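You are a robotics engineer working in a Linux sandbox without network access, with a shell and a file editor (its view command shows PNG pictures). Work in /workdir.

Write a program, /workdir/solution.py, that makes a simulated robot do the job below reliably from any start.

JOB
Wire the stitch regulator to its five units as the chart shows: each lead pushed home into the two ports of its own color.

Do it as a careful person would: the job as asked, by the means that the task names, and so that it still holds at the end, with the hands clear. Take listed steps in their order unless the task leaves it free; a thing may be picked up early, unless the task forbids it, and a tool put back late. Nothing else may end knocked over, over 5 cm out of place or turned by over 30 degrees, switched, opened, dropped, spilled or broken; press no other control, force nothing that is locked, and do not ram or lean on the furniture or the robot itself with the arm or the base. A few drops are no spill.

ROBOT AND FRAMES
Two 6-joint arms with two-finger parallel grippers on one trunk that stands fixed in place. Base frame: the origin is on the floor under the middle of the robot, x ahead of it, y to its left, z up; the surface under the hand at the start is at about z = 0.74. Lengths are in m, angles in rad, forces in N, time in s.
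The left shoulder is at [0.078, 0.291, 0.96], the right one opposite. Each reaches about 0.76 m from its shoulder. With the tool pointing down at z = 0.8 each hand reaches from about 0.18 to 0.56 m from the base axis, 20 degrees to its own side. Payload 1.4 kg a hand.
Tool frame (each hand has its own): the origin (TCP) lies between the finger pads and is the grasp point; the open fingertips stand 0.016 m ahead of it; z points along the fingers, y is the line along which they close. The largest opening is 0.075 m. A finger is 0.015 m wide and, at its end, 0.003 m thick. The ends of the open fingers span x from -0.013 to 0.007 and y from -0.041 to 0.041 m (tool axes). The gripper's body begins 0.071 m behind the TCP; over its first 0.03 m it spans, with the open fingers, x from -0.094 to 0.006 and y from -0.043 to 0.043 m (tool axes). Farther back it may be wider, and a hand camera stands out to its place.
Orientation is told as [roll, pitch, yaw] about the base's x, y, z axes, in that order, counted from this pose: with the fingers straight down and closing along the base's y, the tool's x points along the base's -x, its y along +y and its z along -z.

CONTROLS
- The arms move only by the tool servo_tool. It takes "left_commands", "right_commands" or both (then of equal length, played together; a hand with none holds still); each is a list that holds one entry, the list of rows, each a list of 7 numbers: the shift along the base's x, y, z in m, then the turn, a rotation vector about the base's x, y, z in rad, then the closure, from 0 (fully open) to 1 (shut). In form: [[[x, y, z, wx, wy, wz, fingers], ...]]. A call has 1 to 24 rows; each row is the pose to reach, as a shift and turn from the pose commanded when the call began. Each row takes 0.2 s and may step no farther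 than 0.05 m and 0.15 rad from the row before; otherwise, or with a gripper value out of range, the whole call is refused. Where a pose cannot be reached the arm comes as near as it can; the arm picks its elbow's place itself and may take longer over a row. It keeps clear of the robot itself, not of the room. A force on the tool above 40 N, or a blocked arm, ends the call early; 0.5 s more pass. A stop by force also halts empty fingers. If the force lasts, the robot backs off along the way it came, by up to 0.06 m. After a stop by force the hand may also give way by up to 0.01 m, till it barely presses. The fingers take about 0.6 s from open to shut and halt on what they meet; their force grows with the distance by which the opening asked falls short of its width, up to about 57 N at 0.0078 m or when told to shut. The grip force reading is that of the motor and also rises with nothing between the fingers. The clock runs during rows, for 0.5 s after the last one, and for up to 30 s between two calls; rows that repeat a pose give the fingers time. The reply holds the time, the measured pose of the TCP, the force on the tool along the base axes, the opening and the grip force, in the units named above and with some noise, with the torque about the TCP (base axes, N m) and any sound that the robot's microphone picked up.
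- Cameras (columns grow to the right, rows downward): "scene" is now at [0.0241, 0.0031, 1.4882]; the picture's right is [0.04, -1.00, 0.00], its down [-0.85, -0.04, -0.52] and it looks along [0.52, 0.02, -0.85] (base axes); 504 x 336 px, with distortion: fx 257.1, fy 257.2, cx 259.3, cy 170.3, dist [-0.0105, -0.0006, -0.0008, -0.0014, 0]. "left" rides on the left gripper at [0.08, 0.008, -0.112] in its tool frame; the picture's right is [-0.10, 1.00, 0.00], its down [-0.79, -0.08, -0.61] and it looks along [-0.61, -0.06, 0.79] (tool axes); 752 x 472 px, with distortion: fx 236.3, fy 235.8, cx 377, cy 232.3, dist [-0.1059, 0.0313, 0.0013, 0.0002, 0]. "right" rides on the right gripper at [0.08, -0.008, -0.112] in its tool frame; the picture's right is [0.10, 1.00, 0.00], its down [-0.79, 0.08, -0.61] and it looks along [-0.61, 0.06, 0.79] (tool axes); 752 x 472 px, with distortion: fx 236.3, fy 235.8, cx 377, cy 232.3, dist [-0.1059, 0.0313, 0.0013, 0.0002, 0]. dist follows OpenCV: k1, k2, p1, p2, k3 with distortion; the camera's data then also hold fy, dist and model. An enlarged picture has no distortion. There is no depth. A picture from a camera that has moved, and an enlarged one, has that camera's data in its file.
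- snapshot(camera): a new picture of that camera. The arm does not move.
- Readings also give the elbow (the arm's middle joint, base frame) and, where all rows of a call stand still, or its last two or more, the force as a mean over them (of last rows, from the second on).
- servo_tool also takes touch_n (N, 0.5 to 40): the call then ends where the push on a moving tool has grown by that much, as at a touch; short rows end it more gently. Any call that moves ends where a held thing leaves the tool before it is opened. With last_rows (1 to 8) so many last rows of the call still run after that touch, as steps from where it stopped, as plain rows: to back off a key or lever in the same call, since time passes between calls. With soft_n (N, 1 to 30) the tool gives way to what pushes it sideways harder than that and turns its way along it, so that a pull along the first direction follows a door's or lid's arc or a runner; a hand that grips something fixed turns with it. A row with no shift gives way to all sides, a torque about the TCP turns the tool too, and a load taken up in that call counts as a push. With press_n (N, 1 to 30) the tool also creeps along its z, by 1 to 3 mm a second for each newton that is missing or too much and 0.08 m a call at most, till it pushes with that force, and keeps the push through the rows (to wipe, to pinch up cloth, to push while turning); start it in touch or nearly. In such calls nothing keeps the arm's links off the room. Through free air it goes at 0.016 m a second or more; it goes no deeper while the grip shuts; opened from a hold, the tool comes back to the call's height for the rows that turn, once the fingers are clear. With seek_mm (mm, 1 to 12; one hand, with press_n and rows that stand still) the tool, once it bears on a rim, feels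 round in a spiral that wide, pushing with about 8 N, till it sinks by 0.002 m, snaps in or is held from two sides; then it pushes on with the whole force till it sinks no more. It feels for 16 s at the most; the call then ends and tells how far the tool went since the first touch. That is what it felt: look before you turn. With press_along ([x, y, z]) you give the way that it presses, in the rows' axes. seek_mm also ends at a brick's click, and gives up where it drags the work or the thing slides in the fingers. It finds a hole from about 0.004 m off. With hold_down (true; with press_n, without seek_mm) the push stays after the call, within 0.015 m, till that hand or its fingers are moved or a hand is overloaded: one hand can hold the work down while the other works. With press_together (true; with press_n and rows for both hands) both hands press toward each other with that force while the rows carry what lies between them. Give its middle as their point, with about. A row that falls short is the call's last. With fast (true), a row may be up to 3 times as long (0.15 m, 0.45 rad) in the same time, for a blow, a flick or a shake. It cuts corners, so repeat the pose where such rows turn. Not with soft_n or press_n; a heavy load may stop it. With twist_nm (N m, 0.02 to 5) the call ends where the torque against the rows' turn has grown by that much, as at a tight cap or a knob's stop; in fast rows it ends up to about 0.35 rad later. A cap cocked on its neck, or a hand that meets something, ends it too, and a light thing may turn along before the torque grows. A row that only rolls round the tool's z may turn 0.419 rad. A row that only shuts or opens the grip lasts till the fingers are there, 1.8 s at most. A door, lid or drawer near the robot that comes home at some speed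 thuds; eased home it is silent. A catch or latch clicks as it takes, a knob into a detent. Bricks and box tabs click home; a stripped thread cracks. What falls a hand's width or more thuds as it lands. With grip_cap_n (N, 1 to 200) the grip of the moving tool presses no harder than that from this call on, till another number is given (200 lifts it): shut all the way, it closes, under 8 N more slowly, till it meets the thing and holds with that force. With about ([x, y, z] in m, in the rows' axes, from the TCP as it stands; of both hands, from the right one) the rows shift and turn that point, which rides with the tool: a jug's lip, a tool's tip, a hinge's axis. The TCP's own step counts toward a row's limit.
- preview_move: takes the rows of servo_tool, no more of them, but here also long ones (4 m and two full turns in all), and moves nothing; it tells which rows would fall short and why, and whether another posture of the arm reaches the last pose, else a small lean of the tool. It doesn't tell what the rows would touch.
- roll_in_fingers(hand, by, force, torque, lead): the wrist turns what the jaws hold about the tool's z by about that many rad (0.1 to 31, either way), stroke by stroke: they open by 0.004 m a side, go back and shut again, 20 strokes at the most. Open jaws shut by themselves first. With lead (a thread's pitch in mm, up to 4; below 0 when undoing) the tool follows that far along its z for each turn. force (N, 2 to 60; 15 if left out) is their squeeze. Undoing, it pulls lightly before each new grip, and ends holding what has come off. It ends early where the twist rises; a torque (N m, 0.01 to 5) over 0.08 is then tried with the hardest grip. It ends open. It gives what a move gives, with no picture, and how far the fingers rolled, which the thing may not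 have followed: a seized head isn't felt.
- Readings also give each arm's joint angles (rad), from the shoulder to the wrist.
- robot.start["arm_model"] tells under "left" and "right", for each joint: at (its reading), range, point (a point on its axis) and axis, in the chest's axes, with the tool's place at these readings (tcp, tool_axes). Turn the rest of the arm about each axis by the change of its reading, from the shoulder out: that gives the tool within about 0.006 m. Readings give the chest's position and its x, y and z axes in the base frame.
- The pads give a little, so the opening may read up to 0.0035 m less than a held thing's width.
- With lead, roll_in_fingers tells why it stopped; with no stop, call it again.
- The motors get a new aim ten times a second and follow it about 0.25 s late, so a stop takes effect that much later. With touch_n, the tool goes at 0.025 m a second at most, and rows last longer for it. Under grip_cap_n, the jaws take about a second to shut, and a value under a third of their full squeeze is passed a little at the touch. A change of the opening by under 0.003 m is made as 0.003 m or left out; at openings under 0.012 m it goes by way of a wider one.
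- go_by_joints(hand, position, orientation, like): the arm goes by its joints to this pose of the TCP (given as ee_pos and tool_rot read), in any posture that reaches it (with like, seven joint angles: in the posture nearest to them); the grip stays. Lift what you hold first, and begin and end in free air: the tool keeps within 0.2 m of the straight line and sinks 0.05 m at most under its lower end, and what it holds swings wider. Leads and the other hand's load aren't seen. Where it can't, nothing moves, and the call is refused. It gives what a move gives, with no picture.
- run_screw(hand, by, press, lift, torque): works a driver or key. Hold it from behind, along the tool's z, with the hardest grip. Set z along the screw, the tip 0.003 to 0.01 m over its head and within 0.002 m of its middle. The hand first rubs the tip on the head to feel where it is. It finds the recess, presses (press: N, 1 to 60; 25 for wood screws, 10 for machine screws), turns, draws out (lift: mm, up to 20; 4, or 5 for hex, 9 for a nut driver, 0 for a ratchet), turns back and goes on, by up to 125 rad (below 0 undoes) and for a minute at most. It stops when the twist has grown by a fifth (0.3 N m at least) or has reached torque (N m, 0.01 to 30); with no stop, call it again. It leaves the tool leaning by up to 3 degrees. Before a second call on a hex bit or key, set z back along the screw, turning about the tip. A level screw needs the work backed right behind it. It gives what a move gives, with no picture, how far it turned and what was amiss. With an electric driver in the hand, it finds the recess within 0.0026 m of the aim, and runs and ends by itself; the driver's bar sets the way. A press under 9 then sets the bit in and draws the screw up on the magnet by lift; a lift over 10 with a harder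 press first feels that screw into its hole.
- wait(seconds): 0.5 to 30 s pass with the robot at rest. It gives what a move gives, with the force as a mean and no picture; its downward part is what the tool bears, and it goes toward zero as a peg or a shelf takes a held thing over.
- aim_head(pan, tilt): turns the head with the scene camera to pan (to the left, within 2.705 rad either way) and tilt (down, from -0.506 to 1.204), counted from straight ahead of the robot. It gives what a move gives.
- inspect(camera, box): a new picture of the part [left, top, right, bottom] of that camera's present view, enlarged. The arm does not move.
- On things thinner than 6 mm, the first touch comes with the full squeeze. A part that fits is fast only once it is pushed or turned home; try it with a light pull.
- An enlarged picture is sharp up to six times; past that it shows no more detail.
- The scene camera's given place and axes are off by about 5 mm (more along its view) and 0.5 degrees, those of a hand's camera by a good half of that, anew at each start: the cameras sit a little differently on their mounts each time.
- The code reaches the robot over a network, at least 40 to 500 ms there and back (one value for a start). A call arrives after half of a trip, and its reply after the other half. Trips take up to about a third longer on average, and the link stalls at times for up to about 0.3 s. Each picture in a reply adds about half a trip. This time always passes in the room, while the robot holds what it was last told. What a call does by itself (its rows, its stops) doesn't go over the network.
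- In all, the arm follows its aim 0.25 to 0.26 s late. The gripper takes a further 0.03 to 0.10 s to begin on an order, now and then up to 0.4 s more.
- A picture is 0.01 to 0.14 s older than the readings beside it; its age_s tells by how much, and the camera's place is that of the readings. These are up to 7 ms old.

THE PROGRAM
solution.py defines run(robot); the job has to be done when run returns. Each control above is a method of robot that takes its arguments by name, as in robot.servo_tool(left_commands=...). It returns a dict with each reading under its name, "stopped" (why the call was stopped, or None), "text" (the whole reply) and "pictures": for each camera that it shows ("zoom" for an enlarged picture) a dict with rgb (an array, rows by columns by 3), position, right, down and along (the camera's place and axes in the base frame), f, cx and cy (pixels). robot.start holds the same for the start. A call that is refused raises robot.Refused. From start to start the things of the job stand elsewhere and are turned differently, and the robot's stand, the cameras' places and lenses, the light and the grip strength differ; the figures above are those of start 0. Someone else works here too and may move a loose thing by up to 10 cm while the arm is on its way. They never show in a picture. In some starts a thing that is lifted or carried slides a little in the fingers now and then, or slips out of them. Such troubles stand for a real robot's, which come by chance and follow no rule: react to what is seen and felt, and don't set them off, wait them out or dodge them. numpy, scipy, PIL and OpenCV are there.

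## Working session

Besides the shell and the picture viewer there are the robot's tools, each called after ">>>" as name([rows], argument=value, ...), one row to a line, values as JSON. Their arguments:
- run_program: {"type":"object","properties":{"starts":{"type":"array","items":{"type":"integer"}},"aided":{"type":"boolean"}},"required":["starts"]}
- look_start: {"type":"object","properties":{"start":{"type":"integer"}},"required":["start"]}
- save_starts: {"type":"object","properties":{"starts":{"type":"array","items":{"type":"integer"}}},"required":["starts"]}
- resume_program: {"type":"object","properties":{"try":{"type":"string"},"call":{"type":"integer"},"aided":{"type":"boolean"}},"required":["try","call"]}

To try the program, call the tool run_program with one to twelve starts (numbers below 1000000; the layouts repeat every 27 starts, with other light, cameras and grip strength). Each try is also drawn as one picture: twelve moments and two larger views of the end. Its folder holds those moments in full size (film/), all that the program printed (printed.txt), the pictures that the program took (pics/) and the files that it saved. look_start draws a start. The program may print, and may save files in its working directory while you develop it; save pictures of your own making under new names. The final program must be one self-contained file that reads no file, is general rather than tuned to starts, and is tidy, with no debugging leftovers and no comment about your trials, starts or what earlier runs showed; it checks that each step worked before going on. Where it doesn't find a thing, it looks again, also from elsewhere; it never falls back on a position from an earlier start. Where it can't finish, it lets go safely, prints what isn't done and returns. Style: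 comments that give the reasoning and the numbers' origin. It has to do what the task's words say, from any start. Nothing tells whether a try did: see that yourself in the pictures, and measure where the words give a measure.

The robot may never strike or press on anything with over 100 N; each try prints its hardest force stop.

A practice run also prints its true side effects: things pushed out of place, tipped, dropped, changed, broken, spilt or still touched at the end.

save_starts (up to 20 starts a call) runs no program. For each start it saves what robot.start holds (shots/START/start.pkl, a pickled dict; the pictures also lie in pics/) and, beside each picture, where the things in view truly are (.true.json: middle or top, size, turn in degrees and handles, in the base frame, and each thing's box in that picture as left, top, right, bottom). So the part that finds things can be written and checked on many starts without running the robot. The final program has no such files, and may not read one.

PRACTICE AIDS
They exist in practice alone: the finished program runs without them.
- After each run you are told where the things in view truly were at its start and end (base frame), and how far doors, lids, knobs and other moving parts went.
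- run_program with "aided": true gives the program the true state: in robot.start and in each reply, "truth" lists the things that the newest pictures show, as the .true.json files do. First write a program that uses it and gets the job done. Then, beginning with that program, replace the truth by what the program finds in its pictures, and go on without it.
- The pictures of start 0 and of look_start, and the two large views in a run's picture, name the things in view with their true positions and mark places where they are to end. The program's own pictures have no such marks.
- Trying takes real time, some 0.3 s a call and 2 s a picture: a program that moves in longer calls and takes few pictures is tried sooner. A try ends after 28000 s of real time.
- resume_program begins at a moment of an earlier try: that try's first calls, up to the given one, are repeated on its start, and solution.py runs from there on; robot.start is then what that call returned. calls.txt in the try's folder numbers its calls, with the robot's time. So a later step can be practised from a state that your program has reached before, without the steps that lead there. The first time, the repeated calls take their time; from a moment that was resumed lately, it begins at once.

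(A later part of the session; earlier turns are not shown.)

```bash
cd /workdir && cat src/c_plug.py src/d_fingers.py
```

```text
# ---------------------------------------------------------------------------
# Plugs. A plug's frame: origin in the middle of its body, x toward its tip, z through its broad face.
# ---------------------------------------------------------------------------
BODY = np.array([0.015, 0.009, 0.0075])     # half sizes of the body, the same for all plugs
ROUNDING = 0.003                            # radius of the body's edges
BOOT = 0.010                                # length of the cone that leads the cable out
# The metal tip: length, half width, half height. Black and red are round.
TIPS = {"black": (0.010, 0.0028, 0.0028), "yellow": (0.013, 0.0058, 0.004), "green": (0.013, 0.0058, 0.004),
        "blue": (0.009, 0.006, 0.0023), "red": (0.030, 0.0032, 0.0032)}
CORNERS = np.array(list(itertools.product((-1, 1), repeat=3)), float)


def tip_corners(colour):
    length, width, height = TIPS[colour]
    return CORNERS * [length / 2, width, height] + X * (BODY[0] + length / 2)


def boot_corners(length=BOOT):
    width = np.where(CORNERS[:, :1] > 0, 0.004, 0.0022)
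    return CORNERS * (X * length / 2 + width * (Y + Z)) - X * (BODY[0] + length / 2)


def covered(uv, outline, margin=0.0):
    hull = cv2.convexHull(np.float32(outline))
    return np.array([cv2.pointPolygonTest(hull, (float(u), float(v)), True) > -margin for u, v in uv], bool)


def body_outline(eye):
    """Points of the body's outline seen from eye, half a millimetre apart, with the outward direction and
    the outline's direction. The body is a core box with a ball rolled round it."""
    core = BODY - ROUNDING
    points, outs, alongs = [], [], []
    for signs in CORNERS:
        corner = signs * core
        ray = unit(corner - eye)
        across = unit(np.cross(ray, Y if abs(ray[1]) < 0.7 else X))
        for angle in np.arange(0, 2 * np.pi, 0.0005 / ROUNDING):
            out = np.cos(angle) * across + np.sin(angle) * np.cross(ray, across)
            if (out * signs).min() > 0.05:
                points.append(corner + (ROUNDING - 0.0001) * out)       # the corners are cut a little flat
                outs.append(out)
                alongs.append(np.cross(ray, out))
        for axis in np.flatnonzero(signs > 0):
            along = np.eye(3)[axis]
            out = unit(np.cross(along, ray))
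            out *= np.sign(out @ signs)
            if (out * signs).min() > -0.02:
                length = 2 * core[axis]
                for t in np.linspace(0, length, int(length * np.linalg.norm(np.cross(along, ray)) / 0.0005) + 2):
                    points.append(corner - t * along + ROUNDING * out)
                    outs.append(out)
                    alongs.append(along)
    return np.array(points), np.array(outs), np.array(alongs)


def plug_edges(view, plug, colour, reach, hidden):
    """Points of the body's outline (plug frame), the pixels found for them and the normals there."""
    eye = plug.inv()(view.pose.p)
    points, outs, alongs = body_outline(eye)
    uv = view.project(plug(points))
    pixel = view.f[0] / np.linalg.norm(eye)
    free = ~covered(uv, view.project(plug(boot_corners(BOOT + 0.004))), 0.001 * pixel)
    if hidden:
        free &= ~hidden(points, plug(points))
    if eye[0] > 0:
        free &= ~covered(uv, view.project(plug(tip_corners(colour))), 0.0005 * pixel)
    points, outs, alongs = points[free], outs[free], alongs[free]
    offsets = np.arange(-reach, reach + 1e-9, 0.0001)
    lines = points[:, None] + offsets[:, None] * outs[:, None]
    # Each profile is the mean of three side by side, against the grain of the picture.
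    uv = np.stack([view.project(plug(lines + s * alongs[:, None])) for s in (-0.0004, 0, 0.0004)])
    rgb = np.log(np.stack([sample(view.rgb[..., c], uv).mean(0) for c in range(3)], -1) + 15)
    slope = gaussian_filter1d(rgb, 1.5, axis=1, order=1)
    if colour == "black":
        has = None
        strength = np.abs(slope.mean(2))
        least = 0.012
    else:
        has = sample(view.map(colour), uv).mean(0)
        fall = np.maximum(-gaussian_filter1d(has, 2.5, axis=1, order=1), 0)
        strength = np.sqrt(np.linalg.norm(slope, axis=2) * fall)
        least = 0.025
    found, height = strongest(strength * np.exp(-0.5 * (offsets / reach) ** 2), offsets)
    edge = view.project(plug(points + found[:, None] * outs))
    tangent = view.project(plug(points + found[:, None] * outs + 1e-3 * alongs)) - edge
    good = view.inside(uv[1]).all(1) & (height > least)
    return points[good], edge[good], unit(tangent[:, ::-1] * [1, -1] + 1e-9)[good], len(points)


def fit_plug(view, plug, colour, deviations, bands=(0.003, 0.002, 0.001, 0.0007), hidden=None):
    """Refines a plug's pose on its outline. deviations: how far the pose may be off, along and about
    the plug's axes. hidden tells which points to leave out. Returns the pose and the share of the outline
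    that fits."""
    def moved(x):
        return plug @ Pose(x[:3], turn(x[3:]))

    prior = information_of(deviations)
    pixel = view.f[0] / np.linalg.norm(plug.p - view.pose.p)
    change = np.zeros(6)
    for band in bands:
        points, edge, normal, count = plug_edges(view, moved(change), colour, band, hidden)
        if len(points) < 10:
            return plug, 0.0
        change, _, error = solve(lambda x: ((view.project(moved(x)(points)) - edge) * normal).sum(1),
                                 max(0.6, 0.2 * band * pixel), prior, change, 4)
    fit_plug.last = (points, edge, normal, error)  #DBG
    return moved(change), (np.abs(error) < max(0.7, 0.0003 * pixel)).sum() / count


def plane(xs, ys, z):
    return np.stack([*np.meshgrid(xs, ys), np.full((len(ys), len(xs)), z)], -1)


def from_above(view, colour, xs, ys, z, dark=0.7):
    """The picture laid onto a level plane: how much each spot has the lead's colour, and where it is in view."""
    grid = plane(xs, ys, z)
    if colour != "black":
        return view.warp(view.map(colour), grid)
    # Black is what has no colour and less than the share dark of the light of the table round it.
    light, seen = view.warp(view.rgb.max(2), grid)
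    light[~seen] = np.median(light[seen]) if seen.any() else 1
    size = int(0.04 / (xs[1] - xs[0])) | 1
    ground = cv2.morphologyEx(cv2.blur(light, (3, 3)), cv2.MORPH_CLOSE, np.ones((size, size)))
    coloured, _ = view.warp(sum(view.map(other) for other in COLOURS[1:]), grid)
    return np.clip(0.5 + (dark - light / (ground + 1)) / 0.3, 0, 1) * np.clip(1 - 3 * coloured, 0, 1), seen


def find_plugs(view, colour, low, high, step=0.001):
    """Plugs of a colour that lie on the table between the corners low and high, as (score, pose), best first."""
    z = TABLE + BODY[2]
    margin = int(0.06 / step)
    xs, ys = [np.arange(a - margin * step, b + margin * step, step) for a, b in zip(low, high)]
    flat, _ = from_above(view, colour, xs, ys, z)
    disc = cv2.getStructuringElement(cv2.MORPH_ELLIPSE, (int(0.016 / step) | 1,) * 2).astype("f4")
    solid = cv2.GaussianBlur(cv2.filter2D(flat, -1, disc / disc.sum()), (0, 0), 0.004 / step)
    peaks = (solid == cv2.dilate(solid, disc.astype("u1"))) & (solid > 0.45)
    peaks = np.argwhere(peaks[margin:-margin, margin:-margin]) + margin
    half, play = int(0.042 / step), int(0.012 / step)
    found = []
    for k, i in sorted(peaks, key=lambda peak: -solid[tuple(peak)])[:10]:
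        middle = np.array([xs[i], ys[k], z])
        window = flat[k - half - play:k + half + play + 1, i - half - play:i + half + play + 1]

        def shape(plug, points):
            rays = plug(points) - view.pose.p
            spots = view.pose.p + rays * ((z - view.pose.p[2]) / rays[:, 2:])
            hull = cv2.convexHull(np.int32(np.round(((spots - middle)[:, :2] / step + half) * 16)))
            return cv2.fillConvexPoly(np.zeros((2 * half + 1,) * 2, "f4"), hull, 1, shift=4)

        best = (0, None)
        for heading in np.radians(np.arange(0, 360, 7.5)):
            plug = level(middle, heading)
            # The body has the colour and the ring round it has not. The boot and the cable's start,
            # against the same spot before the tip, tell back from front.
            body = shape(plug, CORNERS * (BODY - 0.001))
            tail = shape(plug, boot_corners(BOOT + 0.008) * [1, 0.8, 0.5]) * (1 - body)
            nose = shape(plug, boot_corners(BOOT + 0.008) * [-1, 0.8, 0.5]) * (1 - body)
            ring = shape(plug, CORNERS * (BODY + [0.004, 0.004, 0])) * (1 - shape(plug, CORNERS * BODY)) * (1 - tail)
            pattern = sum(weight * part / max(part.sum(), 1)
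                          for weight, part in ((0.75, body), (-0.75, ring), (0.25, tail), (-0.25, nose)))
            _, score, _, spot = cv2.minMaxLoc(cv2.matchTemplate(window, pattern.astype("f4"), cv2.TM_CCORR))
            if score > best[0]:
                best = (score, plug.shifted(np.r_[np.array(spot) - play, 0] * step))
        if best[0] > 0.3:
            found.append(best)
    found.sort(key=lambda item: -item[0])
    return [item for n, item in enumerate(found)
            if all(np.linalg.norm(item[1].p - other.p) > 0.016 for _, other in found[:n])]



def refine_plug(view, colour, plug, search):
    """A plug's pose in a near view, and how well it fits. It may lie on its side, or tilted on a cable.
    Its outline does not tell back from front, so that stays as given."""
    def score(guess, deviations):
        fit, share = fit_plug(view, guess, colour, deviations)
        # A narrower plug looks like one that is farther off, but none lies below the table.
        return fit, share - max(TABLE + BODY[2] - 0.004 - fit.p[2], 0) / 0.012

    guesses = [plug]
    for _, found in find_plugs(view, colour, plug.p[:2] - 0.03, plug.p[:2] + 0.03, 0.0007)[:2] if search else []:
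        guesses.append(level(found.p, found.heading() + np.pi * (np.cos(found.heading() - plug.heading()) < 0)))
        guesses.append(level(found.p, plug.heading()))
    fit, share = max((score(guess, [0.005, 0.005, 0.003, 0.01, 0.01, 0.2]) for guess in guesses), key=lambda item: item[1])
    if share < 0.8:
        flat = [level(guess.p, guess.heading()) for guess in [fit] + guesses[1:2]]
        guesses = [fit] + [pose @ Pose(Z * 0.002, turn(np.array(tilt))) for pose in flat
                           for tilt in ((np.pi / 2, 0, 0), (0, 0.25, 0), (0, -0.25, 0))]
        fit, share = max([(fit, share + 0.1)] + [score(guess, [0.004] * 3 + [0.15, 0.1, 0.1]) for guess in guesses],
                         key=lambda item: item[1])
    return fit, share

# ---------------------------------------------------------------------------
# The hand's own fingers tell where its camera really sits.
# ---------------------------------------------------------------------------
OPENING = 0.075
FINGERTIP = np.array([0.0053, 0.0015, 0.0148])  # tool frame, of a shut finger: the corner that is nearest the camera


def finger_outline(side):
    """The open fingers' ends as their camera sees them: points and outward directions, tool frame.
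    side is +1 for the left hand, whose camera sits toward the tool's +y, and -1 for the right."""
    points, outs = [], []
    for sign in (1, -1):
        pad = 6.0 if sign == side else 7.2      # more of the far finger's pad is in view
        lines = [((5.5, -26), (1.2, -2)), ((0.4, -0.1), (-0.4, -0.1)), ((-2.2, -2.3), (-pad, -17.4))]   # mm
        for a, b in np.array(lines):
            t = np.linspace(0, 1, max(5, int(np.linalg.norm(b - a))))[:, None]
            flat, (dy, dz) = 0.001 * (a + t * (b - a)), unit(b - a)
            points.append((FINGERTIP + Y * OPENING / 2 + np.c_[0 * t, flat]) * [1, sign, 1])
            outs.append(np.tile([0, dz * sign, -dy], (len(t), 1)))
    return np.vstack(points), np.vstack(outs)


def fit_fingers(view, tool, side):
    """The true pose of the tool, given one that may be some mm off, and the share of the outline that fits."""
    points, outs = finger_outline(side)
    light = np.log(cv2.GaussianBlur(view.rgb.max(2), (0, 0), 0.7) + 15)

    def contrast(shifts):
        inner, outer = [sample(light, view.project(tool(shifts[:, None] + points + s * outs))) for s in (-0.001, 0.001)]
        return np.clip(outer - inner, 0, 0.5).mean(1)

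    span = np.arange(-0.010, 0.0101, 0.0007)
    eye = unit(tool.inv()(view.pose.p))
    shifts = np.array([a * Y + b * unit(np.cross(Y, eye)) + c * eye for a in span for b in span for c in (-0.004, 0, 0.004)])
    change = np.r_[shifts[contrast(shifts).argmax()], 0, 0, 0]

    def moved(x):
        return tool @ Pose(x[:3], turn(x[3:]))

    for band in (0.0015, 0.001, 0.0007):
        offsets = np.arange(-band, band + 1e-9, 0.0001)
        uv = view.project(moved(change)(points[:, None] + offsets[:, None] * outs[:, None]))
        found, rise = strongest(gaussian_filter1d(sample(light, uv), 1.5, axis=1, order=1), offsets)
        spot = points + found[:, None] * outs
        edge = view.project(moved(change)(spot))
        normal = unit((view.project(moved(change)(spot + 1e-3 * np.cross(outs, X))) - edge)[:, ::-1] * [1, -1])
        good = rise > 0.02
        change, _, error = solve(lambda x: ((view.project(moved(x)(points)) - edge) * normal).sum(1)[good], 0.6,
                                 information_of([0.004] * 3, [0.001] * 3), change, 4)
    return moved(change), (np.abs(error) < 1.0).sum() / len(points)
```

```bash
cd /workdir && cat src/e_hand.py src/f_room.py src/g_space.py
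```

```text
# ---------------------------------------------------------------------------
# An arm with its hand and camera
# ---------------------------------------------------------------------------
JOINTS = [0, 1, 3, 4, 5, 6]                 # the readings' third joint is a dummy
# A moving joint trails its command by this much (rad), its friction over its stiffness.
FRICTION = np.array([0.004, 0.0112, 0.0092, 0.0075, 0.009, 0.006])


class Setback(Exception):
    """A step did not work out; the text says how."""


class Hand:
    """All poses that go in and out are true ones, in the frame of the table and the row of ports. The
    difference to the readings (joint offsets, sag, the stand) is learnt from each picture of the row."""

    def __init__(self, robot, name, model):
        self.robot, self.name, self.side = robot, name, 1 if name == "left" else -1
        chest = np.array(robot.start["chest position"])
        self.home_q = np.array(model["at"])[JOINTS]
        self.limits = np.array(model["range"])[JOINTS]
        self.points = np.array(model["point"])[JOINTS] + chest
        self.axes = unit(np.array(model["axis"])[JOINTS])
        u, _, v = np.linalg.svd(np.array(model["tool_axes"]).T)
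        self.home = Pose(model["tcp"] + chest, u @ v)
        self.told_mount = Pose([0.08, 0.0078 * self.side, -0.1116],
                               turn([-0.4962, -0.5471, 1.6016] if self.side > 0 else [-0.5327, -0.4841, 1.4156]))
        self.mount, self.camera = self.told_mount, Camera(robot, name)
        # Errors: 6 joint offsets, the give of 4 joints under the arm's weight (rad per N m), the stand's shift.
        self.errors = np.r_[np.zeros(6), 0.001, 0.005, 0.005, 0.005, np.zeros(3)]
        self.doubt = np.diag(np.r_[0.02, 0.015, 0.02, 0.03, 0.03, 0.04, 0.001, 0.003, 0.01, 0.015, 0.010, 0.008, 0.003] ** 2)
        self.rest = self.sighted = np.zeros(6)
        self.pull = np.zeros(6)             # what a cable's pull adds to the lag of the soft wrist joints
        self.opening = OPENING
        self.update(robot.start)
        self.command, self.command_known = self.reading, False
        self.heard = ""

    # --- kinematics ---
    def chain(self, q):
        """The tool's pose at joint angles q, and each joint's point and axis."""
        R, shift, points, axes = np.eye(3), np.zeros(3), [], []
        for point, axis, angle in zip(self.points, self.axes, q - self.home_q):
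            points.append(R @ point + shift)
            axes.append(R @ axis)
            R = R @ turn(axis * angle)
            shift = points[-1] - R @ point
        return Pose(shift, R) @ self.home, np.array(points), np.array(axes)

    def jacobian(self, q, at=None):
        tool, points, axes = self.chain(q)
        return np.vstack([np.cross(axes, (tool.p if at is None else at) - points).T, axes.T])

    def invert(self, tool, q):
        """Joint angles near q for a pose in the arm's own frame (limits aside), and how far they miss it."""
        scale = np.array([1, 1, 1, 0.2, 0.2, 0.2])
        for _ in range(30):
            now, points, axes = self.chain(q)
            miss = (tool - now) * scale
            if np.linalg.norm(miss) < 2e-5:
                break
            J = np.vstack([np.cross(axes, now.p - points).T, 0.2 * axes.T])
            step = J.T @ np.linalg.solve(J @ J.T + 1e-5 * np.eye(6), miss)
            q = q + step * min(1, 0.5 / np.abs(step).max())
            q[2] = max(q[2], 0.2)               # keeps the elbow on its side of the stretched arm
        return q, np.linalg.norm(miss)

    def error_terms(self, q):
        """How each of the first ten errors shows in the joint angles at q. The masses are rough."""
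        tool, points, axes = self.chain(q)
        masses = [(1.2, points[1:3].mean(0)), (1.0, points[2:4].mean(0)), (0.45, points[4]), (0.4, points[5]),
                  (0.8, tool([-0.035, 0, -0.11]))]
        loads = [sum(9.81 * m * np.cross(Z, at - points[j]) @ axes[j] for m, at in masses[max(j - 1, 0):])
                 for j in range(6)]
        return np.hstack([np.eye(6), np.diag(loads)[:, 1:5]])

    def offsets(self, q):
        """True joint angles less the readings. What the model left over at the last sighting counts nearby."""
        return self.error_terms(q) @ self.errors[:10] + self.rest * np.exp(-np.sum((q - self.sighted) ** 2) / 0.5)

    def true_at(self, q):
        return self.chain(q + self.offsets(q))[0].shifted(self.errors[10:])

    def joints_for(self, tool, q=None):
        """The joint readings at which the tool truly has this pose, or None if it is out of reach."""
        if q is None:
            # Start from a middle posture that faces the spot, with the wrist rolled the short way.
            facing = np.arctan2(*(tool.p - self.points[0])[1::-1])
            roll = wrap(np.arctan2(-tool.R[0, 1], tool.R[1, 1]) - facing)
            q = np.array([-self.side * facing, 0.6, 1.7, 0.4, 1.57, self.side * roll])
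        q, miss = self.invert(tool.shifted(-self.errors[10:]), q)
        return q - self.offsets(q - self.offsets(q)) if miss < 1e-4 else None

    def room(self, q):
        """How far (rad) the posture is from the nearest joint limit or the stretched elbow."""
        return -1 if q is None else min((q - self.limits[:, 0]).min(), (self.limits[:, 1] - q).min(), q[2] - 0.45)

    # --- state ---
    def update(self, reply):
        self.reading = Pose(reply[self.name + "_ee_pos"],
                            Rotation.from_euler("xyz", reply[self.name + "_tool_rot"]).as_matrix() @ DOWN)
        self.q = self.invert(self.reading, np.array(reply[self.name + "_joint angles"])[JOINTS])[0]
        self.force = np.array(reply[self.name + "_contact_force"])
        self.width = reply[self.name + "_gripper_width"]

    @property
    def tool(self):
        return self.true_at(self.q)

    @property
    def lag(self):
        return self.invert(self.command, self.q)[0] - self.q

    def look(self, at=None, zoom=1):
        """A new picture, whole or enlarged round a point; its pose is the best guess of the true one."""
        view = self.camera.whole() if zoom == 1 else self.camera.enlarged(self.tool @ self.mount, at, zoom)
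        self.reading = view.told @ self.told_mount.inv()
        self.q = self.invert(self.reading, self.q)[0]
        view.pose = self.tool @ self.mount
        return view

    def sight_row(self, view, row):
        """Fits the row in a picture of this hand, sets the picture's pose and learns from it (a Kalman step).
        Returns the count of fitting points at each port, or None."""
        J = np.hstack([self.jacobian(self.q, view.pose.p) @ self.error_terms(self.q), np.eye(6)[:, :3]])
        unsteady = np.diag(np.r_[[0.0015] * 3, [0.005] * 3] ** 2)     # what the errors' model leaves over
        spread = J @ self.doubt @ J.T + unsteady
        unsure = np.trace(spread[3:, 3:]) > 0.02 ** 2
        fit = fit_row(view, row, spread) if np.abs(self.q - self.sighted).max() < 0.1 else None
        fit = fit or fit_row(view, row, 4 * spread, 0.045 if unsure else 0.015)
        if fit is None:
            return None
        change, information, fits = fit
        view.pose = view.pose + change
        self.rest = np.zeros(6)
        if np.abs(self.q - self.sighted).max() > 0.1:       # nearer by, the picture tells nothing new of the model
            gain = self.doubt @ J.T @ np.linalg.inv(spread)
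            self.errors = self.errors + gain @ (view.pose - self.tool @ self.mount)
            left = np.linalg.inv(np.linalg.inv(spread) + information)
            self.doubt = self.doubt - gain @ (spread - left) @ gain.T
        self.sighted = self.q
        self.rest = np.linalg.solve(self.jacobian(self.q, view.pose.p), view.pose - self.tool @ self.mount)
        return fits

    # --- motion ---
    def send(self, aims, fast=False):
        """Plays aims (joint angles as commanded), a row each, or more where the step is longer than a row
        may be. Returns why it stopped, or None."""
        closure = float(np.clip(1 - self.opening / OPENING, 0, 1))
        poses, last = [], self.command
        for aim in aims:
            pose = self.chain(aim)[0]
            step = pose - last
            count = int(max(np.linalg.norm(step[:3]) / 0.048, np.linalg.norm(step[3:]) / 0.145) / (3 if fast else 1)) + 1
            poses += [last + step * (n + 1) / count for n in range(count)]
            last = pose
        self.heard = ""
        while poses:
            # A call takes 24 rows; none of them may turn by half a circle from its start.
            count = 24 if all(np.linalg.norm((pose - self.command)[3:]) < 3 for pose in poses[:24]) else 20
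            rows = [[*map(float, pose - self.command), closure] for pose in poses[:count]]
            reply = self.robot.servo_tool(**{self.name + "_commands": [rows]}, fast=fast)
            self.update(reply)
            self.heard += str(reply.get("heard") or "")
            self.command, poses = poses[:count][-1], poses[count:]
            if reply["stopped"] or "out of reach" in reply["text"]:
                self.command, self.command_known = self.reading, False
                return reply["stopped"] or "out of reach"
        return None

    def follow(self, path, touching=False):
        """Moves through joint readings, easing into the last. Each joint is led by the lag of its friction,
        on the side it moves to. What the wrist misses in free air is made up for in the next move."""
        before = path[-2] if len(path) > 1 else self.q
        path = path[:-1] + [before + t * (path[-1] - before) for t in (0.65, 0.92, 1)]
        lag, last, aims = self.pull + np.clip(self.lag - self.pull, -FRICTION, FRICTION), self.q, []
        for q in path:
            moves = np.abs(q - last) > 0.0006
            lag, last = np.where(moves, self.pull + np.sign(q - last) * FRICTION, lag), np.where(moves, q, last)
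            aims.append(q + lag)
        why = self.send(aims)
        if why:
            raise Setback(why)
        if not touching:
            self.pull[3:] = np.clip(self.pull + 0.7 * (path[-1] - self.q), -0.02, 0.02)[3:]

    def path(self, *goals, step=0.04, start=None):
        """Joint readings along straight lines through the goals, or None if part of it is out of reach."""
        path, q = [], self.q if start is None else start
        for goal in goals:
            now, end = self.true_at(q), self.joints_for(goal)
            if self.room(end) < -0.1:
                return None
            if path and np.linalg.norm(goal - now) < 0.001:
                continue
            # The turn about the vertical goes the way that the wrist's roll allows, even if it is the long way.
            spin = self.side * ((end[5] - end[0]) - (q[5] - q[0]))
            spin += wrap(np.arctan2(-goal.R[0, 1], goal.R[1, 1]) - np.arctan2(-now.R[0, 1], now.R[1, 1]) - spin)
            tilt = turn_of(turn(-Z * spin) @ goal.R @ now.R.T)
            count = int(max(np.linalg.norm(goal.p - now.p) / step, np.hypot(spin, np.linalg.norm(tilt)) / 0.125)) + 1
            for t in np.arange(1, count + 1) / count:
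                q = self.joints_for(Pose(now.p + t * (goal.p - now.p), turn(Z * spin * t) @ turn(tilt * t) @ now.R), q)
                if q is None or (q < self.limits[:, 0] + 0.01).any() or (q > self.limits[:, 1] - 0.01).any():
                    return None
                path.append(q)
        return path

    def swing(self, goal, start):
        """Joint readings that go evenly from start to those of the goal, or None if that is out of reach."""
        end = self.joints_for(goal)
        return list(np.linspace(start, end, int(np.abs(end - start).max() / 0.09) + 2)[1:]) if self.room(end) > 0 else None

    def move(self, *goals, step=0.04, touching=False):
        path = self.path(*goals, step=step)
        if path is None:
            raise Setback("out of reach")
        self.follow(path, touching)

    def grip(self, opening):
        self.opening = opening
        return self.send([self.q + self.lag] * 2)

    def reset_command(self):
        """Rows count from the commanded pose, which a stop leaves unknown. Naming a pose outright mends that."""
        pose = self.reading
        angles = Rotation.from_matrix(pose.R @ DOWN).as_euler("xyz")
        try:
            reply = self.robot.go_by_joints(hand=self.name, position=pose.p.tolist(), orientation=angles.tolist(),
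                                            like=np.insert(self.q, 2, 0).tolist())
        except self.robot.Refused:
            return
        self.update(reply)
        self.command, self.command_known = pose, not reply["stopped"]

# ---------------------------------------------------------------------------
# The head's camera: where the row stands, and where the plugs lie
# ---------------------------------------------------------------------------
def search_row(view):
    """The row's rough pose: the level one, facing the robot, that puts most colour onto its plates."""
    xs, ys, headings = np.meshgrid(np.arange(0.42, 0.68, 0.004), np.arange(-0.3, 0.3, 0.004), np.radians(np.arange(-12, 13, 1.5)))
    score = 0
    for colour, along in PORTS:
        if colour != "black":
            image = cv2.GaussianBlur(view.map(colour), (0, 0), 1.5)
            spots = np.stack([xs - along * np.sin(headings), ys + along * np.cos(headings), 0 * xs + PORT_Z], -1)
            score = score + np.minimum(sample(image, view.project(spots)), 0.7)
    best = np.unravel_index(score.argmax(), score.shape)
    return level([xs[best], ys[best], PORT_Z], headings[best]) if score[best] > 2.0 else None


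class Head:
    """The scene camera. Its own small error of pose is learnt together with the row's pose."""

    def __init__(self, robot):
        self.camera, self.error = Camera(robot, "scene"), np.zeros(6)

    def look(self, at=None, zoom=1):
        view = self.camera.whole() if zoom == 1 else self.camera.enlarged(self.camera.lens.told + self.error, at, zoom)
        view.pose = view.told + self.error
        return view

    def find_row(self):
        row = search_row(self.look())
        if row is None:
            return None
        views = [self.look(row([0, along, 0]), 4) for along in (0.13, -0.14)]
        sights = [(view, *plate_spots(view, row, 0.015)) for view in views]
        if min(len(points) for _, points, _ in sights) < 3:
            return None

        def moved(x):
            return level(row.p + np.r_[x[6:8], 0], row.heading() + x[8])

        def misses(x):
            return np.concatenate([(view.project(moved(x)(row.inv()(points)), view.told + x[:6]) - spots).ravel()
                                   for view, points, spots in sights])

        # The camera is specified to about 5 mm and half a degree.
        x, _, error = solve(misses, 1.0, information_of([0.005] * 3, [0.009] * 3, 0.05, 0.05, 0.2), steps=10)
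        self.error = x[:6]
        return moved(x) if np.median(np.abs(error)) < 1.5 else None


# ---------------------------------------------------------------------------
# Room for the hands
# ---------------------------------------------------------------------------
# What stands on and round the table, as boxes (low and high corner) in the row's frame.
FIXTURES = np.array([
    [[0.0, -0.355, -1], [1, 0.375, 0.036]],         # the units
    [[0.010, 0.150, -1], [1, 0.285, 0.078]],        # the encoders' wheels
    [[0.008, -0.262, -1], [1, -0.148, 0.105]],      # the screen
    [[0.080, -0.30, -1], [1, 0.40, 0.40]],          # the chart
    [[-1, -1, -1], [1, -0.535, 1]],                 # the wall on the right
    [[-0.12, 0.51, -1], [1, 1, 0.08]],              # the cone of thread
    [[-0.30, 0.58, -1], [1, 1, 0.35]]])             # the sewing machine
# The robot's own pedestal and shoulders, base frame, with the margin that its controller keeps.
OWN_BODY = np.array([[[-1, -1, 0], [0.160, 1, 0.885]], [[-1, -1, 0], [0.125, 1, 1.0]]])
TABLE_EDGE = -0.28                                  # the table's front edge, row frame
GRASP_OPENING = 0.036
FINGER_ENDS = np.array([[0.0053, 0, 0.0148], [-0.006, 0, 0.0166]])     # the two corners of a finger's end
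# A plug is pushed in with the fingers leaning by this much: with less, their sloping backs meet the units'
# upper edge before the plug is home; with more, the camera meets the table where the plug is picked up.
PLUGGING_PITCH = np.radians(35)


def hand_balls():
    """The hand as balls (x, y, z, radius) in the tool's frame: the edges of the fingers, then body and camera."""
    edges = [((0.0053, 0.022, 0.0148), (0.006, 0.035, -0.071)), ((-0.006, 0.022, 0.0166), (-0.094, 0.035, -0.064))]
    fingers = [np.linspace(a, b, 12) * [1, side, 1] for a, b in edges for side in (1, -1)]
    body = itertools.product((-0.094, -0.044, 0.006), (-0.05, 0, 0.05), (-0.071, -0.101))
    return np.vstack([np.c_[np.vstack(fingers), np.zeros(48)], [(*point, 0.002) for point in body],
                      [0.08, 0, -0.112, 0.032], [0.04, 0, -0.125, 0.02], [-0.044, 0, -0.14, 0.04]])


HAND_BALLS = hand_balls()


def grasp_pose(plug, backward, pitch):
    """The tool's pose on a plug that lies on the table. Forward, the tip points away from the hand's camera
    and the body's front stays free, as needed for plugging in. Backward, it can only be turned and moved.
    The fingers end 4 mm over the table, which is a cable's thickness."""
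    R = aim(np.zeros(3), plug.heading() + np.pi * backward, pitch).R
    ends = FINGER_ENDS @ R.T
    corner = plug([0.004 if backward else -0.010, 0, 0]) + Z * (0.004 - BODY[2] + ends[0, 2] - ends[:, 2].min())
    return Pose(corner - ends[0], R)


def park_pose(hand):
    """High and to the side, where the arm hides nothing of the table from the head."""
    return aim([0.29, 0.30 * hand.side, 1.09], 0, np.radians(30))


def ports_of(colour):
    return [number for number, port in enumerate(PORTS) if port[0] == colour]


def gap(points, radii, boxes):
    """The least distance between balls and boxes."""
    outside = np.maximum(boxes[:, 0] - points[:, None], points[:, None] - boxes[:, 1])
    return (np.linalg.norm(np.maximum(outside, 0), axis=2) + np.minimum(outside.max(2), 0) - radii[:, None]).min()


class Space:
    def __init__(self, row):
        self.row = row
        self.filled = set()                         # numbers of the ports that have their plug
        self.snapped = set()                        # and of those where it was heard to snap in

    def empty(self, colour):
        return [number for number in ports_of(colour) if number not in self.filled]

    def port(self, number):
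        return self.row @ level([0, PORTS[number][1], 0], 0)

    def home(self, number):
        """The pose of a plug that is home: its body rests against the plate."""
        return self.port(number) @ level([-BODY[0], 0, 0], 0)

    def clearance(self, hand, q):
        tool, joints, _ = hand.chain(q + hand.offsets(q))
        points = np.vstack([tool(HAND_BALLS[:, :3]), joints[3:5], np.linspace(joints[2], joints[3], 4)[:3]])
        points = self.row.inv()(points + hand.errors[10:])
        radii = np.r_[HAND_BALLS[:, 3], [0.05] * 5]
        plugs = [[[-0.04, PORTS[n][1] - 0.009, -0.008], [0, PORTS[n][1] + 0.009, 0.008]] for n in self.filled]
        other = self.row.inv()([0.24, -0.30 * hand.side, 1.2]) + np.array([[-0.13, -0.06, -0.13], [0.13, 0.06, 0.2]])
        over_table = (points[:, 2] + PORT_Z - TABLE - radii)[48:]       # the fingers are meant to come near it
        return min(gap(points, radii, np.array([*FIXTURES, *plugs, other])), over_table.min(),
                   gap(hand.chain(q)[0](HAND_BALLS[48:, :3]), HAND_BALLS[48:, 3], OWN_BODY))

    def allows(self, hand, tool, margin):
        """Whether the hand can take this pose and the one 35 mm above it, with a margin (1: ample, 0: none)."""
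        q = None
        for pose in (tool, tool.shifted(Z * 0.035)):
            q = hand.joints_for(pose, q)
            if hand.room(q) < 0.025 + 0.07 * margin or self.clearance(hand, q) < 0.001 + 0.006 * margin:
                return False
        return True

    def ways(self, hand, goal, height, start):
        """Paths up to a height, across and down to the goal: the plainest first, then higher ones, ones that
        keep farther from the row, one that rises last and one that swings by the joints."""
        now = hand.true_at(start)
        for higher, back in ((0, 0), (0, 0.05), (0.04, 0), (0.04, 0.05), (0.09, 0), (0.09, 0.06)):
            a, b = [pose.shifted(Z * max(height + higher - pose.p[2], 0)) for pose in (now, goal)]
            limit = max(a.p[0], b.p[0]) - back
            yield hand.path(a, *[pose.shifted(X * min(limit - pose.p[0], 0)) for pose in (a, b)], b, goal, start=start)
        a, b = [pose.shifted(Z * max(height - pose.p[2], 0)) for pose in (now, goal)]
        if b.p[2] > a.p[2] + 0.05:
            yield hand.path(a, b.shifted(Z * (a.p[2] - b.p[2])), goal, start=start)
            up = hand.path(a, start=start) or [start]
            across = hand.swing(goal, up[-1])
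            yield across and up + across

    def route(self, hand, goal, height, start=None):
        """The first of those paths that is free, or None."""
        start = hand.q if start is None else start
        least = min(0.004, self.clearance(hand, start) - 0.002)
        return next((path for path in self.ways(hand, goal, height, start)
                     if path and all(self.clearance(hand, q) > least for q in path[:-1])), None)

    def way_out(self, hand):
        """A path to the parking place: a free one, else the one with the most room."""
        goal, height = park_pose(hand), PORT_Z + 0.08
        paths = (path for path in self.ways(hand, goal, height, hand.q) if path)
        return self.route(hand, goal, height) or max(paths, key=lambda path: min(self.clearance(hand, q) for q in path),
                                                     default=hand.swing(goal, hand.q))
```

```bash
cd /workdir && cat src/h_layout.py src/i_plan.py src/k_run.py
```

```text
class Layout:
    """What the head sees: the loose plugs, best first, where each lead covers the table and where it lies
    under another one, and how far the plugs in the ports are from home."""
    STEP = 0.001

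    def __init__(self, head, space, zoom=3.4, least=1.1):
        row = space.row
        xs = row.p[0] + np.arange(TABLE_EDGE - 0.02, -0.004, self.STEP)
        ys = row.p[1] + np.arange(-0.54, 0.54, self.STEP)
        self.corner = np.array([xs[0], ys[0]])
        self.cover = {colour: np.zeros((len(ys), len(xs)), "f4") for colour in COLOURS}
        light = np.zeros((len(ys), len(xs)), "f4")
        self.seated = {}
        found = {colour: [] for colour in COLOURS}
        for along in (0.33, 0.0, -0.33):
            view = head.look(row([-0.13, along * 0.96, -0.04]), zoom)
            low, high = row([TABLE_EDGE, along - 0.18, 0])[:2], row([-0.01, along + 0.18, 0])[:2]
            for number in space.filled:
                if abs(PORTS[number][1] - along) < 0.165:
                    self.seated[number] = self.standing_out(view, space, number)
            light = np.maximum(light, np.multiply(*view.warp(view.rgb.max(2), plane(xs, ys, TABLE + 0.004))))
            for colour in COLOURS:
                cover, seen = from_above(view, colour, xs, ys, TABLE + 0.004, dark=0.52)
                self.cover[colour] = np.maximum(self.cover[colour], cover * seen)
                for score, plug in find_plugs(view, colour, low, high, 0.00125)[:4]:
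                    plug, share = fit_plug(view, plug, colour, [0.003, 0.003, 0.0005, 0.005, 0.005, 0.12], (0.003, 0.002))
                    plugged = [view.project(space.home(n).p) for n in space.filled if PORTS[n][0] == colour]
                    if (row.inv()(plug.p)[0] < -0.018 and score + share > least
                            and all(np.linalg.norm(view.project(plug.p) - spot) > 0.024 * view.f[0] for spot in plugged)):
                        found[colour].append((score + share, plug))
        self.plugs = {}
        for colour, plugs in found.items():
            plugs.sort(key=lambda item: -item[0])
            self.plugs[colour] = [(score, plug) for n, (score, plug) in enumerate(plugs)
                                  if all(np.linalg.norm(plug.p - other.p) > 0.016 for _, other in plugs[:n])]
        # Blur tints the black cable where it crosses a coloured one; it is still much darker.
        for colour in COLOURS[1:]:
            has = self.cover[colour] > 0.5
            dark = has & (light < 0.55 * np.median(light[has] if has.any() else 0))
            self.cover[colour][dark], self.cover["black"][dark] = 0, 1
        self.crossings = [crossing for colour in COLOURS for crossing in self.gaps(colour)]

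    @staticmethod
    def standing_out(view, space, number):
        """How far a port's plug is from home, by the outline of its rear, and the share of that which fits."""
        colour = PORTS[number][0]
        fits = [fit_plug(view, space.home(number) @ level([-short, 0, 0], 0), colour, [0.003, 0.001, 0.0002, 0.002, 0.002, 0.002],
                         hidden=lambda points, _: points[:, 0] > 0.005) for short in np.arange(0, TIPS[colour][0], 0.005)]
        plug, share = max([(fits[0][0], fits[0][1] + 0.1)] + fits[1:], key=lambda item: item[1])
        return -space.home(number).inv()(plug.p)[0], share

    def not_home(self, space):
        """The filled ports whose plug is seen to stand out, or was neither heard to snap in nor seen home.
        A plug that is home is seen within 2 mm of its place."""
        return [number for number, (short, share) in self.seated.items()
                if (short > 0.003 and share > 0.6) or (number not in space.snapped and (short > 0.0015 or share < 0.5))]

    def gaps(self, colour):
        """Where another lead lies on this one, which then shows in pieces: (upper lead, this lead, spot)."""
        count, labels, stats, _ = cv2.connectedComponentsWithStats((self.cover[colour] > 0.5).astype("u1"))
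        pieces = [np.argwhere(labels == n)[:, ::-1] for n in range(1, count) if np.hypot(*stats[n, 2:4]) * self.STEP > 0.024]
        for a, b in itertools.combinations(pieces, 2):
            apart = cdist(a, b)
            i, k = np.unravel_index(apart.argmin(), apart.shape)
            line = np.linspace(a[i], b[k], 9)[2:-2]
            cover, upper = max((sample(self.cover[other], line).mean(), other) for other in COLOURS if other != colour)
            if apart[i, k] * self.STEP < 0.026 and cover > 0.4:
                yield upper, colour, self.corner + self.STEP * line.mean(0)

    def pinned(self, colour, plug):
        """From 0 to about 1: how surely lifting this plug would drag another lead along."""
        return max((np.exp(-np.linalg.norm(spot - plug.p[:2]) / 0.08) for _, under, spot in self.crossings if under == colour), default=0)

    def clutter(self, colour, plug, length, width):
        """The share of a patch round a plug that other leads cover."""
        patch = np.array([[a, b, 0] for a in np.arange(-length, length, 0.003) for b in np.arange(-width, width, 0.003)])
        spots = (plug(patch)[:, :2] - self.corner) / self.STEP
        return sum(sample(cover, spots).mean() for other, cover in self.cover.items() if other != colour)


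# ---------------------------------------------------------------------------
# What to do next. The plugs lie with their tips toward the robot, and a wrist rolls only 120 degrees
# either way. So most plugs are first taken backward, laid down pointing sideways, and taken anew.
# ---------------------------------------------------------------------------
CABLE = 0.31                                # length of a cable between its plugs
CARRY = PORT_Z + 0.03                       # at this height a held plug passes over those that are in
# A grasp of a plug, and either the port to push it into or the spot to lay it on.
Step = namedtuple("Step", "cost hand colour plug backward pitch port spot")


def direction(start, end):
    return np.arctan2(*(end - start)[1::-1])


class Planner:
    def __init__(self, hands, space):
        self.hands, self.space = hands, space
        self.tried = []                     # the steps so far: a plug that still lies as it did asks for another way
        self.failures = Counter()           # by colour
        self.current = None                 # the colour in work
        self.clearings = Counter()          # by colour: how many plugs were moved out of its way
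        self.pushes = Counter()             # by port: how often its plug was pushed again
        # What it costs each hand to serve each port: an arm pushes best straight ahead.
        self.serves = {}
        for hand, n in itertools.product(hands, range(len(PORTS))):
            q = hand.joints_for(grasp_pose(space.home(n), False, PLUGGING_PITCH))
            if hand.room(q) > 0.15 and abs(q[0]) < np.radians(48):
                self.serves[hand, n] = (q[0] / np.radians(35)) ** 2

    def under_lead(self, colour, point):
        """Whether a point lies where a lead will hang between its ports (half an ellipse), or so near
        that the fingers would not get by."""
        a, b = (PORTS[n][1] for n in ports_of(colour))
        depth = 0.43 * np.sqrt(CABLE ** 2 - (a - b) ** 2)
        x, y, _ = self.space.row.inv()(point)
        return np.hypot((y - (a + b) / 2) / (abs(a - b) / 2 + 0.045), min(x + 0.05, 0) / (depth + 0.015)) < 1

    def task(self, colour, plug, loose):
        """The plug's port, the turn that brings it there without a loop in the cable, and the point
        from which the cable leads to it."""
        row, ports = self.space.row, ports_of(colour)
        empty = self.space.empty(colour)
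        others = [other for other in loose if other is not plug]
        if len(empty) == 1:
            port, = empty
            first = self.space.port(sum(ports) - port)
            end, anchor = first([-0.04, 0, 0]), first([-0.08, 0, 0])
            to_left = port == ports[0]
        else:
            # Each plug turns away from the other, which gets the port that is nearer to it.
            other = others[0] if others else plug @ level([-0.2, 0, 0], np.pi)
            port = max(empty, key=lambda n: np.linalg.norm(self.space.port(n).p - other.p))
            end, anchor = other.p, other([-0.07, 0, 0])
            anchor = anchor - row.R[:, 0] * max(row.inv()(anchor)[0] + 0.03, 0)
            to_left = np.sin(direction(end, plug.p) - row.heading()) > 0
        chord = (direction(end, plug.p) - row.heading()) % (2 * np.pi)
        heading = chord + wrap(plug.heading() - row.heading() - chord)
        return port, (0 if to_left else 2 * np.pi) - heading, anchor

    def penalty(self, hand, plug, backward):
        return sum(1.5 if step.hand is hand and step.backward == backward else 0.5
                   for step in self.tried if np.linalg.norm((step.plug - plug) * [1, 1, 1, 0, 0, 0.1]) < 0.022)

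    def plugging(self, colour, plug, port, margin=1.0):
        """The cheapest step that takes the plug straight to its port, or None."""
        way = 3 * np.linalg.norm(self.space.port(port).p - plug.p)
        steps = [Step(self.serves[hand, port] + way + self.penalty(hand, plug, False),
                      hand, colour, plug, False, PLUGGING_PITCH, port, None)
                 for hand in self.hands if (hand, port) in self.serves
                 and self.space.allows(hand, grasp_pose(plug, False, PLUGGING_PITCH), margin)]
        return min(steps, key=lambda step: step.cost, default=None)

    def spots(self, layout, colour, plug, to_turn, anchor, avoid):
        """Where the plug could be laid, as (cost, pose, turn left to do), cheapest first. The cable is
        springy: a plug stays as it is laid only if it points away from the anchor on a nearly taut cable."""
        row, sense = self.space.row, np.sign(to_turn)
        finished = [other for other in COLOURS if not self.space.empty(other)]
        spots = []
        for left, bend, reach in itertools.product(np.radians(np.arange(30, max(np.degrees(abs(to_turn)), 170), 15)),
                                                   np.radians([-20, 0, 15, 30, 45, 60]), (0.10, 0.14, 0.18, 0.22)):
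            heading = row.heading() - sense * left
            place = level(anchor, heading - sense * bend)([reach, 0, 0])
            spot = level([*place[:2], TABLE + BODY[2]], heading)
            if not TABLE_EDGE + 0.045 < row.inv()(spot.p)[0] < -0.07 or avoid and self.under_lead(avoid, spot.p):
                continue
            cost = (bend / np.radians(55)) ** 2 + ((reach - 0.22) / 0.11) ** 2 + 0.4 * left
            cost += 25 * layout.clutter(colour, spot, 0.036, 0.027) + sum(self.under_lead(lead, spot.p) for lead in finished)
            spots.append((cost, spot, left))
        return sorted(spots, key=lambda item: item[0])

    def laying(self, layout, colour, plug, loose, avoid=None):
        """The cheapest step that lays the plug better, and from under the lead to avoid; or None."""
        port, to_turn, anchor = self.task(colour, plug, loose)
        sense = np.sign(to_turn)
        for margin in (1, 0.3):
            grasps = [(self.penalty(hand, plug, backward) + 1 - margin, hand, backward, pitch)
                      for hand in self.hands for backward in (True, False) for pitch in np.radians([15, 3, 25, -12, 35, 42, -25])
                      if self.space.allows(hand, grasp_pose(plug, backward, pitch), margin)]
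            if grasps:
                break
        best = None
        for cost, spot, left in self.spots(layout, colour, plug, to_turn, anchor, avoid) if grasps else []:
            if best and cost >= best.cost:
                break
            # It should be fit to be plugged in from there, though the cable swings it back by up to 33 degrees.
            following = [left + swing < 3 and self.plugging(colour, level(spot.p, spot.heading() - sense * swing), port)
                         for swing in np.radians([5, 20, 33])]
            if not any(following) and not avoid and left > abs(to_turn) - 0.9:
                continue
            cost += np.mean([step.cost if step else 2.5 + left for step in following])
            for extra, hand, backward, pitch in sorted(grasps, key=lambda grasp: grasp[0]):
                if best and cost + extra >= best.cost:
                    break
                # The wrist has to roll the way that the plug is to turn.
                yaw = wrap(plug.heading() + np.pi * backward) + to_turn - sense * left
                goal = grasp_pose(spot, backward, pitch)
                if abs(yaw) < np.pi and self.space.allows(hand, goal, 1) and self.space.route(
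                        hand, goal, CARRY, hand.joints_for(grasp_pose(plug, backward, pitch))):
                    best = Step(cost + extra, hand, colour, plug, backward, pitch, None, spot)
        return best and best._replace(cost=best.cost + 1.5)

    def step_for(self, layout, colour, loose):
        steps = []
        for plug in loose:
            port, to_turn, _ = self.task(colour, plug, loose)
            step = self.plugging(colour, plug, port) if abs(to_turn) < np.pi else None
            if not step or step.cost > 2:
                steps.append(self.laying(layout, colour, plug, loose))
            steps.append(step)
        # Fingers that come down on another lead would catch it, and so would a plug that is lifted from under one.
        steps = [step._replace(cost=step.cost + 10 * layout.clutter(colour, step.plug, 0.018, 0.021)
                               + 4 * layout.pinned(colour, step.plug)) for step in steps if step]
        return min(steps, key=lambda step: step.cost, default=None)

    def pushing(self, layout):
        """The step for a plug that stands in its port but is not home, or None."""
        for number in sorted(layout.not_home(self.space), key=self.pushes.__getitem__):
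            hands = sorted((hand for hand in self.hands if (hand, number) in self.serves), key=lambda hand: self.serves[hand, number])
            if hands and self.pushes[number] < 4:
                hand = hands[self.pushes[number] // 2 % len(hands)]
                self.pushes[number] += 1
                plug = self.space.home(number) @ level([-max(layout.seated[number][0], 0), 0, 0], 0)
                return Step(0, hand, PORTS[number][0], plug, False, PLUGGING_PITCH, number, None)
        return None

    def next_step(self, layout, loose):
        """A lead that is begun is finished first, and one that lies on another before that one. Else the one
        that would bury the fewest plugs comes next, and those plugs are moved out beforehand."""
        def buried(colour):
            return [(other, plug) for other in COLOURS for plug in loose[other]
                    if other != colour and self.under_lead(colour, plug.p)]

        def rank(colour):
            begun = len(self.space.empty(colour)) == 1
            covered = [np.exp(-min(np.linalg.norm(spot - plug.p[:2]) for plug in loose[colour]) / 0.08)
                       for upper, lower, spot in layout.crossings if lower == colour and loose[upper]]
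            return (self.failures[colour] // 3 - 4 * begun - 4 * (colour == self.current) + len(buried(colour))
                    + 2.5 * bool(covered) + 5 * max(covered, default=0), -max(plug.p[0] for plug in loose[colour]))

        for colour in sorted((colour for colour in COLOURS if loose[colour]), key=rank):
            step = self.step_for(layout, colour, loose[colour])
            if not step:
                continue
            self.current = colour
            for other, plug in buried(colour) if self.clearings[colour] < 3 else []:
                clearing = layout.pinned(other, plug) < 0.4 and self.laying(layout, other, plug, loose[other], avoid=colour)
                if clearing:
                    self.clearings[colour] += 1
                    return clearing
            return step
        return None


# ---------------------------------------------------------------------------
# The job
# ---------------------------------------------------------------------------
STEPS = 70                                  # a smooth run takes about 25
HEAD_POSES = [(0, 0.95), (0, 0.85), (0.12, 1.05), (-0.12, 1.0)]     # pan, tilt


class Job:
    def __init__(self, robot):
        self.robot, self.head = robot, Head(robot)
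        self.hands = [Hand(robot, name, robot.start["arm_model"][name]) for name in ("left", "right")]
        self.space = self.layout = None
        self.near = []                      # plugs as a hand's camera has seen them since the last change

    def clear_view(self):
        for hand in self.hands:
            with suppress(Setback):
                hand.follow(hand.path(park_pose(hand)) or hand.swing(park_pose(hand), hand.q))
            hand.reset_command()

    def find_row(self):
        for pan, tilt in HEAD_POSES:
            self.robot.aim_head(pan=pan, tilt=tilt)
            row = self.head.find_row()
            if row:
                return row
        raise Setback("the row of ports was not found")

    def survey(self, look):
        """Looks the table over and returns the loose plugs by colour. Later looks are taken with the head
        turned otherwise, and accept fainter plugs."""
        if look:
            pan, tilt = HEAD_POSES[look % len(HEAD_POSES)]
            self.robot.aim_head(pan=pan, tilt=tilt)
            self.head.look()
        layout = self.layout = Layout(self.head, self.space, least=1.1 - 0.08 * look)
        loose = {}
        for colour in COLOURS:
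            plugs = layout.plugs[colour]
            # A plug has been pulled out if its port shows none and one too many lies clearly on the table.
            for number in self.space.filled & set(ports_of(colour)):
                if layout.seated[number][1] < 0.4 and sum(score > 1.5 for score, _ in plugs) > len(self.space.empty(colour)):
                    self.space.filled.discard(number)
                    self.space.snapped.discard(number)
            loose[colour] = [next((seen for seen in self.near[::-1] if np.linalg.norm(seen.p - plug.p) < 0.008
                                   and abs(wrap(seen.heading() - plug.heading())) < 0.3), plug)
                             for _, plug in plugs[:len(self.space.empty(colour))]]
        note_layout(self.space.row, layout, loose)  #DBG
        return loose

    def choose(self, planner):
        """The next step, or None if all is done or nothing more can be done."""
        for look in range(5):
            loose = self.survey(look)
            step = planner.pushing(self.layout) or planner.next_step(self.layout, loose)
            if step or len(self.space.filled) == len(PORTS):
                return step
        return None

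    def work(self):
        self.clear_view()
        self.space = Space(self.find_row())
        note("row", fmt(self.space.row))  #DBG
        preset(self)  #DBG
        workers = {hand: Worker(hand, self.space) for hand in self.hands}
        planner = Planner(self.hands, self.space)
        for _ in range(STEPS):
            step = self.choose(planner)
            if step is None:
                return
            note_step(self.space.row, step, locals())  #DBG
            worker = workers[step.hand]
            planner.tried.append(step)
            try:
                worker.do(step)
                self.near = []
            except Setback as setback:
                note("SETBACK", setback)  #DBG
                planner.failures[step.colour] += 1
                self.near += [worker.seen] if worker.seen else []
            finally:
                worker.withdraw()
        self.survey(0)

    def undone(self):
        """What is left to do, in words."""
        if self.layout is None:
            return ["no lead is plugged in"]
        short = self.layout.not_home(self.space)
        return [f"the {colour} lead is not home in {'the regulator' if abs(along) < 0.12 else 'its unit'}"
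                for number, (colour, along) in enumerate(PORTS) if number not in self.space.filled or number in short]


def run(robot):
    job = Job(robot)
    try:
        job.work()
    except (Setback, robot.Refused) as reason:
        print("Stopped:", reason)
    undone = job.undone()
    print("Not done: " + "; ".join(undone) + "." if undone else "All ten plugs are home.")
```

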